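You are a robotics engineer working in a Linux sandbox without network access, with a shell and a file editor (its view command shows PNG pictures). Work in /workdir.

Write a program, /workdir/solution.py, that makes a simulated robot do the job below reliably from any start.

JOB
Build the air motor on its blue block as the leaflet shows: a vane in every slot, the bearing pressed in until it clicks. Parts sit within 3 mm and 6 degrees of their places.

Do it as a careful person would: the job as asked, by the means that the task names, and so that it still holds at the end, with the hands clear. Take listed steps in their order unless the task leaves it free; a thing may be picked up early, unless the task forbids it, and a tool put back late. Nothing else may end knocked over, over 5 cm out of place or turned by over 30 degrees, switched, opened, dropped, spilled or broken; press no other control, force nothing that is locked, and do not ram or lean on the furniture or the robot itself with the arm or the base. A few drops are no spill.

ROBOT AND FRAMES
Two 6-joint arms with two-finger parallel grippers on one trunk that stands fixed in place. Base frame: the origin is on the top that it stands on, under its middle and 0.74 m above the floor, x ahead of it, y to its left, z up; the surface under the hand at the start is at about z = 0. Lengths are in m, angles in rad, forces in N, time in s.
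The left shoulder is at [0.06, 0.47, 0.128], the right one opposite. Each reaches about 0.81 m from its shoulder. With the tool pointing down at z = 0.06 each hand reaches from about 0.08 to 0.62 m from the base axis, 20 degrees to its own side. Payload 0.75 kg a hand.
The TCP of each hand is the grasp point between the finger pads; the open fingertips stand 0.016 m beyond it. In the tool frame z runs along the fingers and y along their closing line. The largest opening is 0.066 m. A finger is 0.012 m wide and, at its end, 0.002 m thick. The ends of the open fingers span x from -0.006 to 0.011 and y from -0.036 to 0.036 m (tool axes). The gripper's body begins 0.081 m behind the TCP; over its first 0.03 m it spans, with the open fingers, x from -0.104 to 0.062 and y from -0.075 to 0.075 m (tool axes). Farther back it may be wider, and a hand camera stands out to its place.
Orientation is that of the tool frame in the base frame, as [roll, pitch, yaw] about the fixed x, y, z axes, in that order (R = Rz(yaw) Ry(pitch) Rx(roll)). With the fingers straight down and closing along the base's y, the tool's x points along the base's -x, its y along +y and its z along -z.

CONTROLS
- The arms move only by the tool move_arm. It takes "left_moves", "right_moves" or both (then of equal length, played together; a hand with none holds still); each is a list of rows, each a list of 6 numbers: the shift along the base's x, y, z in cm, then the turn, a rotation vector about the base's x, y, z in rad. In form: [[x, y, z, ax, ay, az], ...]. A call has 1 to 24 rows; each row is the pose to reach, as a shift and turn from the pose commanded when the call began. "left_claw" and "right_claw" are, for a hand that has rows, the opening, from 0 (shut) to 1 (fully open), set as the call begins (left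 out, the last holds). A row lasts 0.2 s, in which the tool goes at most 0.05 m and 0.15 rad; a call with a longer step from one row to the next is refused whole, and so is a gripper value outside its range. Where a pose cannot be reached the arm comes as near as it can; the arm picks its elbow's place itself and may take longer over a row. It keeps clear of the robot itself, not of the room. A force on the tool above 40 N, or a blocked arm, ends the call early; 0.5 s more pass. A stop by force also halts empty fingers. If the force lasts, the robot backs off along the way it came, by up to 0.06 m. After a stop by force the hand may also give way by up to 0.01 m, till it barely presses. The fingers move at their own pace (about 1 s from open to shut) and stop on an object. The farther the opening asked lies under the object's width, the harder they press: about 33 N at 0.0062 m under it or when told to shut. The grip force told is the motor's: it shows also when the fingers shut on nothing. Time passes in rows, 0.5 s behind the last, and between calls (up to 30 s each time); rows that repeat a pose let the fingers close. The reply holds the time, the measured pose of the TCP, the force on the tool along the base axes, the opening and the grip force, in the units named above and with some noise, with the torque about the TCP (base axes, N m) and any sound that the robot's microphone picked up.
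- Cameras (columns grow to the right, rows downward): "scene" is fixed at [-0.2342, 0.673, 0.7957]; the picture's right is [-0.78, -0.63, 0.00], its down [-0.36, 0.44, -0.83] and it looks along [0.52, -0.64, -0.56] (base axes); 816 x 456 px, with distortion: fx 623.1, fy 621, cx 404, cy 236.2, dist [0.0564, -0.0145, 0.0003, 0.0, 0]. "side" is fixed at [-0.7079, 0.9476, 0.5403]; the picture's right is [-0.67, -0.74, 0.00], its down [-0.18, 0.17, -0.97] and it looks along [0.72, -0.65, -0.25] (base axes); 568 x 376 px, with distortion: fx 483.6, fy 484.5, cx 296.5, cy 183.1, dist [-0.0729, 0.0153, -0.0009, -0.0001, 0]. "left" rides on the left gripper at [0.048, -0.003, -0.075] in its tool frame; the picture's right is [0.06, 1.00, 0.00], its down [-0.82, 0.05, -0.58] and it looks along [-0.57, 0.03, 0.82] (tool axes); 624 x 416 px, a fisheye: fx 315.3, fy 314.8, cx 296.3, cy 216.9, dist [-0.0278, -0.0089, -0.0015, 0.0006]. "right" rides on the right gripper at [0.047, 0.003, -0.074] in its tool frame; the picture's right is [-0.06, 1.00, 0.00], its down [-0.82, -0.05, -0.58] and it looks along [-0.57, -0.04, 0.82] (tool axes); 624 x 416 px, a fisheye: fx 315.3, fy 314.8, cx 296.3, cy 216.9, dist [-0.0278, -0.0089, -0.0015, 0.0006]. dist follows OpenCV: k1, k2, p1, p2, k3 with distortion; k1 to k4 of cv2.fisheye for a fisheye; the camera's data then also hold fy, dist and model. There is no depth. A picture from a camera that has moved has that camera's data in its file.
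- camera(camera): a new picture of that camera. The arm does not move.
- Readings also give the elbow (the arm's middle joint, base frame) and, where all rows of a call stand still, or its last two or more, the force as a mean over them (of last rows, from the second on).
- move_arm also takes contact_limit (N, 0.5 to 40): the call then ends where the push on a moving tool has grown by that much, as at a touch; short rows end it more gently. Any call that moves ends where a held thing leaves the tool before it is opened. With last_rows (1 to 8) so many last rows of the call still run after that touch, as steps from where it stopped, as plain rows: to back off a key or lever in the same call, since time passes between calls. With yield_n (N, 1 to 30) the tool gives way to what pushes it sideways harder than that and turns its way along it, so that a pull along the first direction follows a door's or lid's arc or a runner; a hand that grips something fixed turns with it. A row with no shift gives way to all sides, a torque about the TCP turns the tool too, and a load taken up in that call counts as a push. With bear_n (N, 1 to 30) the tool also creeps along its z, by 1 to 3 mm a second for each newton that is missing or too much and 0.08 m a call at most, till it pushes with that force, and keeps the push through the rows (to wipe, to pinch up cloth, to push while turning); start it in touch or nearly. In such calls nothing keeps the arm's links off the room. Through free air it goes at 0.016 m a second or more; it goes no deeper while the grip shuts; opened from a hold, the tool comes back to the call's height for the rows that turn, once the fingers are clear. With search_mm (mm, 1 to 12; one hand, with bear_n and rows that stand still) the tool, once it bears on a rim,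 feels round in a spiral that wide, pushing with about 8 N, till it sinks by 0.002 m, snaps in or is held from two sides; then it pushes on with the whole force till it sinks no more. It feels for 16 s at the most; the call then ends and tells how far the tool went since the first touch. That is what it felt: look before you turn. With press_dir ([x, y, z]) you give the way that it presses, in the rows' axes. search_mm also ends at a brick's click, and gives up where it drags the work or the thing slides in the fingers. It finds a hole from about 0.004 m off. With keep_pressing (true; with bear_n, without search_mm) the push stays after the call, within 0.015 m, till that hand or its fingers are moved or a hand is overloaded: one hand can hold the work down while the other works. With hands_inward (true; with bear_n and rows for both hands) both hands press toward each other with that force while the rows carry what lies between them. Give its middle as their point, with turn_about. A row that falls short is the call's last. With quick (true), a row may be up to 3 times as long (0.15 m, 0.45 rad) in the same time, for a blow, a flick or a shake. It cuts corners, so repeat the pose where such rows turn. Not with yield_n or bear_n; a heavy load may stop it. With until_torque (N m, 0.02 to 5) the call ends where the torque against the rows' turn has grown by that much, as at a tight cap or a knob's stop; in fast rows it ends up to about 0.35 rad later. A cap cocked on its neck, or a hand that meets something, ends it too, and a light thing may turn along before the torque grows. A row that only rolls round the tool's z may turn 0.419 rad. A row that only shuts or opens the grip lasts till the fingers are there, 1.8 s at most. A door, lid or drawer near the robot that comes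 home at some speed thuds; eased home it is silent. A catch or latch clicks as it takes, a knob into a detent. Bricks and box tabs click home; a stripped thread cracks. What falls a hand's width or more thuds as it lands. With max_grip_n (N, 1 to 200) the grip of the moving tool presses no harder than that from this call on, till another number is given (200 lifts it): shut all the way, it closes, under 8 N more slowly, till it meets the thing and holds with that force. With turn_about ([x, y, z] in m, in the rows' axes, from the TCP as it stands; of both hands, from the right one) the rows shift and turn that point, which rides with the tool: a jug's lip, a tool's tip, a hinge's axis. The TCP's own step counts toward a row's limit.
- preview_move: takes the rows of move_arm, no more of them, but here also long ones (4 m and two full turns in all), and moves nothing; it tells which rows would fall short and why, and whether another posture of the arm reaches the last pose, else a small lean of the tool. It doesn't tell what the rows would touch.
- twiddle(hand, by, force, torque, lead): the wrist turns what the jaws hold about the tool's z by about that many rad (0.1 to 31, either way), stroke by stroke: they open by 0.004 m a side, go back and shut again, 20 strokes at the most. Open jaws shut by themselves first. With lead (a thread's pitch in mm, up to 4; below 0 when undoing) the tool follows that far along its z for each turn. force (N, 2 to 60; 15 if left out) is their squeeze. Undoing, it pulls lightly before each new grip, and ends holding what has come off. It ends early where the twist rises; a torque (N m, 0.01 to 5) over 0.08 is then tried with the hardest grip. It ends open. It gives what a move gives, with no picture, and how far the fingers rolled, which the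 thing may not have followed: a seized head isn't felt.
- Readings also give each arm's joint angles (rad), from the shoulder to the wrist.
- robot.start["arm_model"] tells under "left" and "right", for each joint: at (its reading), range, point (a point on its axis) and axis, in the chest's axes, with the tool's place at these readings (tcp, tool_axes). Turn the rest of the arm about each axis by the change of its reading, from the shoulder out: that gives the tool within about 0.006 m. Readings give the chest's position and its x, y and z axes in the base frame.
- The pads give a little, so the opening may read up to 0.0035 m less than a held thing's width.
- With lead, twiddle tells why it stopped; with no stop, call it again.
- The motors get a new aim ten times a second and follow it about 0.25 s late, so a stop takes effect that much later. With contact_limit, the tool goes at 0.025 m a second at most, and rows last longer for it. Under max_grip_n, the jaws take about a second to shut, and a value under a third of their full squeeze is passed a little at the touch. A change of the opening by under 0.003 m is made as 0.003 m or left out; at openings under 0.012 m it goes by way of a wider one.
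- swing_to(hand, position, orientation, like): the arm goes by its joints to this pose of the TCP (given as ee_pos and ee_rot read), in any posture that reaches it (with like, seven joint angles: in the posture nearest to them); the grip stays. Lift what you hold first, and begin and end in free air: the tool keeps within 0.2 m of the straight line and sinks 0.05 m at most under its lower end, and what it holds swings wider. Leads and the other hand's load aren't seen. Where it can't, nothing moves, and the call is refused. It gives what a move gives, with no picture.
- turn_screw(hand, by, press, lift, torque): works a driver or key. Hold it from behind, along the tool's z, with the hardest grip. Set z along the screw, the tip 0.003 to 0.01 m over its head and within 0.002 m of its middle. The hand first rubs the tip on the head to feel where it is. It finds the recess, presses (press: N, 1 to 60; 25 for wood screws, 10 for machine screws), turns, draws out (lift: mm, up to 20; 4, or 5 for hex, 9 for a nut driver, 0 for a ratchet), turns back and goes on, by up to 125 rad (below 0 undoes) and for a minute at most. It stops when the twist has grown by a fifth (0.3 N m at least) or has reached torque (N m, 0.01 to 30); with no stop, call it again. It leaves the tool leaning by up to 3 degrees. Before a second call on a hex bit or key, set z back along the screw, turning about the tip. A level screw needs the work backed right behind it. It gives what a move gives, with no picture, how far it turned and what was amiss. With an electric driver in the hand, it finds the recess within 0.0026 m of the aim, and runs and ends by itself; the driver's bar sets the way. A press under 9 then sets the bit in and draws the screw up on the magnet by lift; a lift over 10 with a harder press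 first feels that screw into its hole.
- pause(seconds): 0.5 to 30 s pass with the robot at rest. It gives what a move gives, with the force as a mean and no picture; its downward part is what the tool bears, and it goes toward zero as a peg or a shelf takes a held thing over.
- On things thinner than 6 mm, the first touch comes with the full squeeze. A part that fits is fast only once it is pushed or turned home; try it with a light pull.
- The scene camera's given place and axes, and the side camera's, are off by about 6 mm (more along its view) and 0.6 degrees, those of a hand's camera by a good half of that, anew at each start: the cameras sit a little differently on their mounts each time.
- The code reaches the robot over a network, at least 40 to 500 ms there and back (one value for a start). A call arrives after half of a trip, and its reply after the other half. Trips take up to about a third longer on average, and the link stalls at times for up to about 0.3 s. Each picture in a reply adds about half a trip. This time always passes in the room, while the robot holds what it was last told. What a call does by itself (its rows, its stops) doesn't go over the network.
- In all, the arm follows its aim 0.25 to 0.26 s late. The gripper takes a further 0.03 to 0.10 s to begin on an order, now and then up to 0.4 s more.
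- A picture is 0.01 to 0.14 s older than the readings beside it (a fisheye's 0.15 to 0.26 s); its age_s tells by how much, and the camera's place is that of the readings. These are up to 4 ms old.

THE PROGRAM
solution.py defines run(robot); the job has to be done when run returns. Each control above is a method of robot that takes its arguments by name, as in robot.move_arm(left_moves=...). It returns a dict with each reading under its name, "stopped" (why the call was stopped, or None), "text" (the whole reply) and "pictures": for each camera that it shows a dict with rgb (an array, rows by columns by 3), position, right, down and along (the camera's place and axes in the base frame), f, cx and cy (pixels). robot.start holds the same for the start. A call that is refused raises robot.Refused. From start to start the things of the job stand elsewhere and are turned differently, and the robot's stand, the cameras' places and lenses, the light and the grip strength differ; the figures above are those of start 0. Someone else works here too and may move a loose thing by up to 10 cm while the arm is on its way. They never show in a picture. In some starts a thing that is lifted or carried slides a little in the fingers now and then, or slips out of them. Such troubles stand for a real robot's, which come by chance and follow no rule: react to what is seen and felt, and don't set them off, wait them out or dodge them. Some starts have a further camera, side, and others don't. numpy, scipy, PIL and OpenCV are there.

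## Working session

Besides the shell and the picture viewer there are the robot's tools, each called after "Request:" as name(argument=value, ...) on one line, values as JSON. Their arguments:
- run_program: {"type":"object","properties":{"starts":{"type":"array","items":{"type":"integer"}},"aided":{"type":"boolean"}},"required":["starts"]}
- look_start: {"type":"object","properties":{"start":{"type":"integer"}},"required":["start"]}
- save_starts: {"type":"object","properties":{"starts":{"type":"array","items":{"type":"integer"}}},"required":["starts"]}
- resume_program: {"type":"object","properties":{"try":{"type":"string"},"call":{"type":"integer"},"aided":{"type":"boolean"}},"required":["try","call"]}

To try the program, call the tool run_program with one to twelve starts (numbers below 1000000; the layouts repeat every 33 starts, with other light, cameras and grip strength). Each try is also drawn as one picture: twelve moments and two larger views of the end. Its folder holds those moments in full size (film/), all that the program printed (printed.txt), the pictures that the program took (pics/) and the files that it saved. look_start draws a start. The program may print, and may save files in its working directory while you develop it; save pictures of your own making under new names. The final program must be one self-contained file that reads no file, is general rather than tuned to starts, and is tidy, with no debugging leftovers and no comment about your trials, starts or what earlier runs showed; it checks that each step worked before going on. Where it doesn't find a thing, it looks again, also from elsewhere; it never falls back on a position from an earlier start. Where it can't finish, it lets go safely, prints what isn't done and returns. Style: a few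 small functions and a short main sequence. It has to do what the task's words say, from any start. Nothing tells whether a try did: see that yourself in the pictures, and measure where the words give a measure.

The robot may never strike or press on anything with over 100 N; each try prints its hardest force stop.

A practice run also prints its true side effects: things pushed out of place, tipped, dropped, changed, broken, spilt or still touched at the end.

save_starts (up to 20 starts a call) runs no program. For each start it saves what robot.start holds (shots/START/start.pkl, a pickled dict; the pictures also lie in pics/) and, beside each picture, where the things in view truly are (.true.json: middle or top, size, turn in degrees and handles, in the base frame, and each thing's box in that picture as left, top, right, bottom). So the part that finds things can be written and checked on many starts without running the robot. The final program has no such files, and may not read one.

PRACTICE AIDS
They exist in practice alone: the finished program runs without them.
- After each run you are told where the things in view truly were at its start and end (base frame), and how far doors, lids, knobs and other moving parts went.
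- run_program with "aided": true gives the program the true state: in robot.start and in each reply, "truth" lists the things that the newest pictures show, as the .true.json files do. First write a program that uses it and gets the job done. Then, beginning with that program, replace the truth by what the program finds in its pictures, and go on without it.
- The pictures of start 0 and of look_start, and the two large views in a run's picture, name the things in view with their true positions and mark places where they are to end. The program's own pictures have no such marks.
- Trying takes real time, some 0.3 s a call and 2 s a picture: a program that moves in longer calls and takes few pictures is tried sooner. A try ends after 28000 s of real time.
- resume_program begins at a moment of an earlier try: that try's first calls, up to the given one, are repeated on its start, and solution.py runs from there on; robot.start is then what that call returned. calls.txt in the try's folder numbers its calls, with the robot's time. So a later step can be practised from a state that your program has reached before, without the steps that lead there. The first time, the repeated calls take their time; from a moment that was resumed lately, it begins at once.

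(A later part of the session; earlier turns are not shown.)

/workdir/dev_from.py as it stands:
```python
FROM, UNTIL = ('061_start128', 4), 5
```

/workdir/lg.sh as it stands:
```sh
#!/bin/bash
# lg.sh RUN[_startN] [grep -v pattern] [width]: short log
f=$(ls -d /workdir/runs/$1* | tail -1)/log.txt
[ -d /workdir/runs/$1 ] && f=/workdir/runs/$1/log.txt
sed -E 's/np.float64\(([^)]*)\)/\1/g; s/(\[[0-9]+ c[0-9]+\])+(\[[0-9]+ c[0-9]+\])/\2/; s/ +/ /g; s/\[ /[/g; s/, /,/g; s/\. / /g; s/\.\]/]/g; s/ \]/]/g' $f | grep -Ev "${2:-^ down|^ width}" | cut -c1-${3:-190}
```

```bash
cd /workdir && cat dev_lost.py; echo ----; cat dev_hooks.py; echo ----; ./lg.sh 061_start117 'xxxx' 200 | tail -25
```

```text
_refresh = refresh
def refresh(b):
    b = _refresh(b)
    for arm in b.arms:
        arm.reply = b.robot.start; arm.command = arm.reading; arm.take_up(); arm.parked = False
    return b
----
# ---- dev hooks
import pickle, os, base64, zlib
np.set_printoptions(precision=2, suppress=True, linewidth=200)
_adjust = adjust
DEV = dict(n=0, calls=0); LASTSCORE = []
def adjust(picture, things, frames, cov, reaches):
    x, P, counts = _adjust(picture, things, frames, cov, reaches)
    if DEV.get('quiet'): return x, P, counts
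    im = cv2.resize(picture.rgb[..., ::-1].astype(np.uint8), None, fx=2, fy=2, interpolation=cv2.INTER_CUBIC)
    o = np.vstack(list(map(placed, frames(x), visible_outlines(things, frames(x)))))
    found, normal, seen, ok = picture.edges(o, 2.5)
    uv = picture.pixels(o[:, :3]); good = (ok > 0) & (np.abs(np.sum((uv - found) * normal, 1)) < .9)
    for u, s, g in zip(uv, seen, good):
        if s: cv2.circle(im, tuple(int(v) for v in np.round((u + .5) * 2 - .5)), 1, (0, 255, 0) if g else (0, 0, 255), -1)
    DEV['n'] += 1
    cv2.putText(im, '%d c%d' % (DEV['n'], DEV['calls']), (330, 20), 0, .6, (0, 255, 255), 1)
    cv2.imwrite('ov%03d.jpg' % DEV['n'], im, [cv2.IMWRITE_JPEG_QUALITY, 85])
    print('[%d c%d]' % (DEV['n'], DEV['calls']), end='')
    return x, P, counts
class Counting:
    def __init__(s, robot): note_truth(robot.start.get('truth', [])); s.r = robot; s.start = robot.start; s.Refused = robot.Refused
    def __getattr__(s, name):
        f = getattr(s.r, name)
        def call(*a, **k):
            DEV['calls'] += 1
            if DEV['calls'] > 1200 or DEV.get('troubles', 0) > 5: raise RuntimeError('enough')
            import time; t0 = time.time(); out = f(*a, **k); DEV[name] = DEV.get(name, 0) + time.time() - t0
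            if out.get('stopped'): print('STOPPED', out['stopped'])
            if name == 'move_arm':
                side = 'left' if 'left_moves' in k else 'right'
                open('moves.txt', 'a').write(repr((DEV['calls'], side, len(k[side + '_moves']), out['time_s'], list(out[side + '_joint angles']), list(out[side + '_ft_force']), list(out[side + '_moment']), bool(out.get('stopped')))) + '\n')
            if 'truth' in out: note_truth(out['truth'])
            for l in out.get('text', '').split('\n'):
                if any(w in l.lower() for w in ('click', 'thud', 'sound', 'crack', 'heard')): print('SOUND', l[:200])
            return out
        return call
    def __reduce__(s): return (int, ())
def truth(robot, name):
    return [t for t in robot.start['truth'] if t['name'] == name]
def true_flat(t, z=0): return flat(t['centre'][0], t['centre'][1], np.radians(t['yaw']), z)
class _P(pickle.Pickler):
    def persistent_id(s, o):
        if isinstance(o, Counting): return 'robot'
        if callable(o) and globals().get(getattr(o, '__name__', '')) is o: return 'g:' + o.__name__
class _U(pickle.Unpickler):
    def persistent_load(s, k): return s.robot if k == 'robot' else globals()[k[2:]]
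def checkpoint(tag, state):
    _P(open('state_%s.pkl' % tag, 'wb')).dump((state, DEV['calls'])); print('CHECKPOINT', tag, 'call', DEV['calls'])
def restore(robot, run, tag):
    import glob
    u = _U(open(sorted(glob.glob('/workdir/runs/%s*/state_%s.pkl' % (run, tag)))[-1], 'rb')); u.robot = robot
    state, DEV['calls'] = u.load(); return state
_log = open('log.txt', 'w', buffering=1)
_print = print
def print(*a, **k): _print(*a, **k, file=_log)
def aided_bench(robot):
    b = Bench(robot)
    for t, name in ((b.block, 'motor bench block'), (b.cylinder, 'motor cylinder'), (b.rotor, 'motor rotor'), (b.plate, 'front end plate'), (b.bearing, 'ball bearing'), (b.holder, 'vane holder'), (b.leaflet, 'air motor leaflet'), (b.stand, 'dowel pin')):
        t.put(None, true_flat(truth(robot, name)[0]), LYING * [5, 5, 1, 1, 1, 2])
    b.stand.at = b.stand.at @ pose((-.038, 0, 0))
    return b
def said(arm): return [l for l in arm.reply['text'].split('\n') if not l.startswith(('left', 'chest', 'right', 'time'))]
def tell(*names):
    return [(x['name'].split()[-1], [round(v * 1e3) for v in x['centre']], x['yaw'], x['tilt']) for x in DEV.get('truth', []) if any(x['name'].endswith(n) for n in names) and x['centre'][2] > 0.035]

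_track, _best_guess = track, best_guess
def best_guess(arm, picture, things, guesses, least, reaches):
    DEV['quiet'] = True
    try: r = _best_guess(arm, picture, things, guesses, least, reaches)
    finally: DEV['quiet'] = False
    if r:
        keep = snapshot(*things)
        for t in things: t.cov = np.eye(6) * 1e-12
        arm.fit(picture, things, (2.5,)); recall(keep)
    return r
_look_around = look_around
def look_around(arm, picture, things):
    print(' wide', [(t.name, t.seen, t.fitting) for t in things], end=''); at = things[0].at
    DEV['quiet'] = True
    try: r = _look_around(arm, picture, things)
    finally: DEV['quiet'] = False
    keep = snapshot(*things)
    arm.fit(picture, things, (2.5,)); recall(keep)
    print(' ->', (things[0].at - at)[:3, 3] * 1e3, [(t.seen, t.fitting) for t in things])
    return r
def track(arm, things):
    _P(open('tr_%03d.pkl' % (DEV['calls'] + 1), 'wb')).dump((dict(arm=arm, things=things), DEV['calls']))
    return _track(arm, things)

NAMES = dict(block='motor bench block', cylinder='motor cylinder', rotor='motor rotor', bearing='ball bearing', leaflet='air motor leaflet', pin='dowel pin', vane='rotor vane')
NAMES.update({'lying rotor': 'motor rotor', 'lying cylinder': 'motor cylinder', 'leaning plate': 'front end plate', 'front plate': 'front end plate', 'vane holder': 'vane holder', 'pin stand': 'rotor holder'})
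LAST = {}
def note_truth(T):
    DEV['truth'] = T
    for t in T:
        old = LAST.get(t['name'])
        if old and t['name'] != 'rotor vane' and max(old['centre'][2], t['centre'][2]) < .044 and abs(old['centre'][2] - t['centre'][2]) < .003 and np.linalg.norm(np.subtract(old['centre'], t['centre'])) > .008:
            print('MOVED', t['name'], old['centre'], old['yaw'], '->', t['centre'], t['yaw'], t['tilt'])
        LAST[t['name']] = t
def near_truth(thing, at):
    t = LAST.get(NAMES.get(thing.name))
    return round(1e3 * float(np.linalg.norm(at[:2, 3] - t['centre'][:2]))) if t else None
def off_truth(thing):
    t = LAST.get(NAMES.get(thing.name))
    return t and 'true-off %s %.0f' % (np.round(1e3 * (thing.pose[:2, 3] - t['centre'][:2])), np.degrees(wrap(yaw_of(thing.pose) - np.radians(t['yaw']))))
def held_truth(part):
    c = apply(part.pose, [0, 0, part.height / 2]); T = [t for t in DEV.get('truth', []) if t['name'] == NAMES.get(part.name)]
    t = T and min(T, key=lambda t: np.linalg.norm(c - t['centre']))
    return t and 'true %s tilt %d' % (np.round(1e3 * (t['centre'] - c)), t['tilt'])
def in_motor():
    B = LAST.get('motor bench block')
    if not B: return [[]]
    rel = lambda t: apply(inverse(true_flat(B)), t['centre']) * 1e3
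    inside = [t for t in DEV.get('truth', []) if t is not B and np.linalg.norm(rel(t)[:2]) < 35]
    return ['%s %s %d/%d' % (t['name'].split()[-1][:3], np.round(rel(t)).astype(int), np.degrees(wrap(np.radians(t['yaw'] - B['yaw']))), t['tilt']) for t in inside if t['name'] != 'rotor vane'] + [
        sorted((round(rel(t)[2]), round(float(np.hypot(*rel(t)[:2])), 1), t['tilt']) for t in inside if t['name'] == 'rotor vane')]
def small(views):
    import copy
    out = [(p, copy.copy(q)) for p, q in views]
    for _, q in out: q.rgb, q.mask = q.rgb.astype(np.uint8), q.mask.astype(np.uint8)
    return out
def film(bench):
    DEV['troubles'] = DEV.get('troubles', 0) + 1
    cv2.imwrite('trouble%d.jpg' % DEV['calls'], np.asarray(bench.robot.camera(camera='scene')['pictures']['scene']['rgb'])[..., ::-1])
    print('  truth', [(t['name'].split()[-1], np.round(np.array(t['centre']) * 1e3).astype(int).tolist(), t['tilt']) for t in DEV.get('truth', [])])
def refresh(b):
    class R: start = pickle.load(open('/workdir/shots/0/start.pkl', 'rb'))
    fresh = Bench(R)
    for t, f in zip(b.things, fresh.things):
        for k, v in vars(f).items():
            if k not in ('parent', 'at', 'cov') and (k != 'fallen' or not isinstance(t.fallen, list)) and (k != 'mark' or t is not b.block): setattr(t, k, v)
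    for a in b.arms: a.mishaps = getattr(a, "mishaps", [])
    return b
_attempt, _Bench, _run = attempt, Bench, run
def attempt(bench, step):
    DEV['step'] = DEV.get('step', -1) + 1
    if DEV['step'] < FROM[1] or DEV['step'] > UNTIL: return
    checkpoint('s%d' % DEV['step'], dict(bench=bench)); print('STEP', step.__name__)
    return _attempt(bench, step)
def run(robot):
    import time, traceback
    robot, t0 = Counting(robot), time.time()
    if FROM[0]:
        b = refresh(restore(robot, FROM[0], 's%d' % FROM[1])['bench'])
        globals()['Bench'] = lambda robot: globals().update(Bench=_Bench) or b
    try: _run(robot)
    except RuntimeError: print("ENOUGH")
    except Exception: print(traceback.format_exc())
    print('END', DEV['calls'], round(time.time() - t0), 'cam', round(DEV.get('camera', 0)), 'move', round(DEV.get('move_arm', 0)), 'cpu', round(time.process_time()), in_motor())
----
 spot front plate False 0 0 [0 0] true-off [-294 128] 25
 spot front plate False 0 0 [0 0] true-off [383 -75] 25
 spot front plate False 0 0 [0 0] true-off [-321 101] 25
TROUBLE set_plate the front plate cannot be found
 truth [('block',[313,-59,17],0),('cylinder',[313,-59,53],0),('rotor',[313,-59,61],0),('plate',[274,-92,59],48),('bearing',[108,-151,4],0),('holder',[273,-351,9],0),('holder',[372,196,10],0)]
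 spot front plate False 0 0 [0 0] true-off [-6 6] 25
 guesses front plate [0.6,0.29,0.29]
 spot front plate False 0 0 [0 0] true-off [-6 6] 25
 guesses front plate [0.6,0.38,0.38]
 spot front plate False 0 0 [0 0] true-off [-6 6] 25
CHECKPOINT views820 call 820
seek front plate [(26,319),(23,338),(22,392),(22,365),(22,282)]
 spot front plate False 0 0 [0 0] true-off [-294 125] 25
 spot front plate False 0 0 [0 0] true-off [-323 99] 25
 spot front plate False 0 0 [0 0] true-off [385 -76] 25
 spot front plate False 0 0 [0 0] true-off [-341 131] 25
CHECKPOINT views865 call 865
seek front plate [(26,319),(25,335),(23,393),(22,509),(20,316)]
 spot front plate False 0 0 [0 0] true-off [-292 128] 25
 spot front plate False 0 0 [0 0] true-off [-320 101] 25
 spot front plate False 0 0 [0 0] true-off [386 -75] 25
TROUBLE set_plate the front plate cannot be found
 truth [('block',[313,-59,17],0),('cylinder',[313,-59,53],0),('pin',[316,-34,48],1),('rotor',[313,-59,61],0),('plate',[274,-92,59],48),('bearing',[108,-151,4],0),('leaflet',[587,14,133],0),('holder',[
Stopped,as the front plate cannot be found Not done: set plate,set bearing,press bearing
END 881 2965 cam 595 move 2041 cpu 250 ['cyl [0 0 53] 0/0','pin [-1 25 48] -88/1','rot [0 0 61] -119/0',[]]
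```

```bash
cd /workdir && echo "FROM, UNTIL = ('061_start117', 15), 99" > dev_from.py; ./build.sh dev_hooks.py dev_from.py dev_lost.py; ./lg.sh 061_start117 'xxxx' 200 | grep -n -B12 -A3 'STOPPED' | tail -30; grep -n -A45 '^class Fallen' src/c_outlines.py
```

```text
352-[213 c556] settle front plate [0.6 1.3 0.1 3.4 -4.5] [(132,100)]
353-[214 c558] settle front plate [0.3 -0.7 -0.5 4.5 5.8] [(132,103)]
354-[215 c561] round [-0.57 0.7 -1.06 4 1.48] [(131,90)]
355- width 0.0566 31.4
356-[217 c564] guesses front plate [0.76,0.68,0.72,0.76,0.67,0.68,0.68,0.4]
357- held 103 72 [0.15 -0.53 -0.72 27.26 -8.11] true [3 -1 0] tilt 1
358-[219 c566] guesses front plate [0.79,0.72,0.69,0.7,0.78,0.69,0.75,0.38]
359- peek front plate 104 76 [0.07 0.01 -0.29 26.69 -27.49] true [4 1 1] tilt 1 (13,10,array([0.55,24.28,83.24]))
360-[221 c568] guesses front plate [0.78,0.76,0.71,0.71,0.75,0.72,0.73,0.28]
361- peek front plate 104 74 [-0.02 0.1 0.11 5.85 -2.57] true [4 0 -0] tilt 2 (13,8,array([0.45,24.45,83.23]))
362-[222 c570] guesses front plate [0.6,0.72,0.72,0.73,0.72,0.74,0.76,0.38]
363-[223 c570] AGAIN
364:STOPPED stopped in row 7 (right hand): the held thing left the tool; the commanded pose is now the measured one
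365-SOUND heard: thud
366-TROUBLE set_plate the arm met something on its way
367- truth [('block',[313,-59,17],0),('cylinder',[313,-59,53],0),('rotor',[313,-59,61],0),('vane',[307,-45,52],0),('vane',[298,-57,52],0),('vane',[322,-47,52],0),('vane',[303,-71,52],0),('vane',[329,-62,5
228:class Fallen(Thing):
229-    """The look of a part that has tipped over by an angle, with its foot at a place. Its flat pattern tips with it."""
230-
231-    def __init__(self, name, outline, foot, angle, pattern):
232-        self.laid = pose(np.array(foot) * MM, (0, angle, 0))
233-        if angle < np.pi / 2:
234-            self.play, pattern = np.array([2, 2, 5, 1, 100, 100]) * MM, [placed(self.laid, np.vstack(pattern))]
235-            pattern[0][:, 2] = pattern[0][:, 2].round(2)
236-        super().__init__(name, partial(self.tipped, outline), pattern=pattern, turns=np.arange(0, TURN, 0.15))
237-
238-    def tipped(self, outline, eye):
239-        return placed(self.laid, outline(apply(inverse(self.laid), eye * MM) / MM))
240-
241-
242-class Bench:
243-    """The two arms and what is known of the things on the table."""
244-
245-    def __init__(self, robot):
246-        self.robot, self.arms = robot, [Arm(robot, side, self) for side in ('right', 'left')]
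247-        self.leaflet = Thing('leaflet', leaflet_outline, turns=np.arange(-2, -1.15, 0.02), step=0.005, pattern=[
248-            line((-210, -96, 2), (210, -96, 2), STEEL, 30), line((210, 57, 262), (-210, 57, 262), STEEL, 30)])
249-        self.block = Thing('block', block_outline, deck=33, turns=np.arange(0, np.pi, 0.06), step=0.003,
250-                           pattern=[oblong(60, 55, 34, BLUE, 8), arc((0, 0, 32), 29, -BLUE, 30)],
251-                           mark=((0, 24.7, 31.5), 2.2, np.pi / 2), size=(120, 34, 0, 0))
252-        self.holder = Thing('vane holder', vane_holder_outline, deck=19, turns=np.arange(0, np.pi, 0.04), step=0.003,
253-                            pattern=[oblong(112, 23, 18, -BLUE, 7)], size=(46, 18, 11, 60))
254-        self.stand = Thing('pin stand', pin_stand_outline, deck=20, turns=np.arange(0, np.pi, 0.06), step=0.003,
255-                           pattern=[oblong(65, 32, 19, -BLUE, 7)], mark=((-30, 0, 19), 6.4, np.pi))
256-        self.cylinder = Thing('cylinder', cylinder_outline, [(29, 0, 45)], turns=np.arange(8) * TURN / 8, pattern=[
257-            arc((0, 0, 45), 29, -BRIGHT, 30), arc((0, 0, 0), 29, -BRIGHT, 30), arc((0, 0, 45), 29, BLUE, 24),
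258-            arc((0, -3, 45), 23.5, -BLUE, 24)], mark=((0, 24.7, 45), 2.2, 0.01), size=(58, 45, 30, 66))
259-        self.plate = Thing('front plate', plate_outline, [(28.7, 0, 12)], step=0.0015, pattern=[
260-            arc((0, 0, 12), 29, BLUE, 40), arc((0, 0, 12), 29, BRIGHT, 30), arc((0, 0, 6), 6.5, -BRIGHT, 12)],
261-            mark=((0, 24.7, 12), 2.2, 0.01), size=(57.5, 12, 6.5, 66))
262-        self.rotor = Thing('rotor', rotor_outline, ROTOR_DRUMS, turns=np.arange(8) * TURN / 48, step=0.0015,
263-                           pattern=[rotor_face(STEEL), arc((0, 0, 56), 19.5, BLUE, 24)], size=(12, 83, 70, 34))
264-        self.rotor.fallen = [Fallen('lying rotor', lying_rotor_outline, (-41.5, 0, 20), np.pi / 2, lying_rotor_pattern())]
265-        self.cylinder.fallen = [Fallen('lying cylinder', lying_cylinder_outline, (-22.5, 0, 29), np.pi / 2, [
266-            oblong(x, y, 29, -BRIGHT, 5) for x, y in ((23, 29), (27, 32))])]
267-        self.plate.fallen = [Fallen('leaning plate', plate_outline, (0, 0, z), angle, [
268-            arc((0, 0, 12), 29, BRIGHT, 30), arc((0, 0, 12), 14.5, -BRIGHT, 14), arc((0, 0, 6), 6.5, -BRIGHT, 14)])
269-            for z, angle in ((54, 0.8), (18, 0.7), (10, 0.35))]
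270-        self.bearing = Thing('bearing', bearing_outline, [(13.8, 0, 8)], step=0.0012, size=(28, 8, 6, 46),
271-                             pattern=[arc((0, 0, 8), 11.8, RED, 30), arc((0, 0, 8), 7.8, -RED, 20)])
272-        self.loose = [self.block, self.holder, self.stand, self.cylinder, self.plate, self.rotor, self.bearing]
273-        self.pin = Thing('pin', pin_outline, [(2, 0, 68)], size=(4, 68, 27, 24))
```

Request:
resume_program(try="061_start117", call=577, aided=true)

```text
start 117: the program ran to its end; ended at 1483 s after 181 calls; force stops 0; side effects: none; picture: runs/066_start117/film.png
truly, at the start (base frame, m): motor bench block middle [0.313, -0.059, 0.017], turned -8.0 degrees; motor cylinder middle [0.172, 0.171, 0.023], turned -113.0 degrees; dowel pin middle [0.396, 0.166, 0.039], turned -53.0 degrees; motor rotor middle [0.211, 0.049, 0.042], turned 12.0 degrees; rotor vane middle [0.266, -0.254, 0.028], turned 5.0 degrees; rotor vane middle [0.269, -0.29, 0.028], turned 5.0 degrees; rotor vane middle [0.273, -0.326, 0.028], turned 5.0 degrees; rotor vane middle [0.276, -0.362, 0.028], turned 5.0 degrees; rotor vane middle [0.279, -0.398, 0.028], turned 5.0 degrees; rotor vane middle [0.282, -0.434, 0.028], turned 5.0 degrees; front end plate middle [0.367, -0.252, 0.006], turned 36.0 degrees; ball bearing middle [0.108, -0.151, 0.004], turned 115.0 degrees; vane holder middle [0.274, -0.344, 0.009], turned -85.0 degrees; rotor holder middle [0.373, 0.196, 0.01], turned -53.0 degrees; fuse stand middle [0.275, 0.79, 0.007], turned 0.0 degrees
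truly, at the end (base frame, m): motor bench block middle [0.313, -0.059, 0.017], turned -8.0 degrees; motor cylinder middle [0.313, -0.059, 0.053], turned -7.0 degrees; dowel pin middle [0.316, -0.034, 0.048], turned -96.0 degrees; motor rotor middle [0.313, -0.059, 0.061], turned -128.0 degrees; front end plate middle [0.313, -0.058, 0.081], turned -9.0 degrees; ball bearing middle [0.313, -0.058, 0.085], turned 107.0 degrees; vane holder middle [0.273, -0.351, 0.009], turned -84.0 degrees; fuse stand middle [0.275, 0.79, 0.007], turned 0.0 degrees
```

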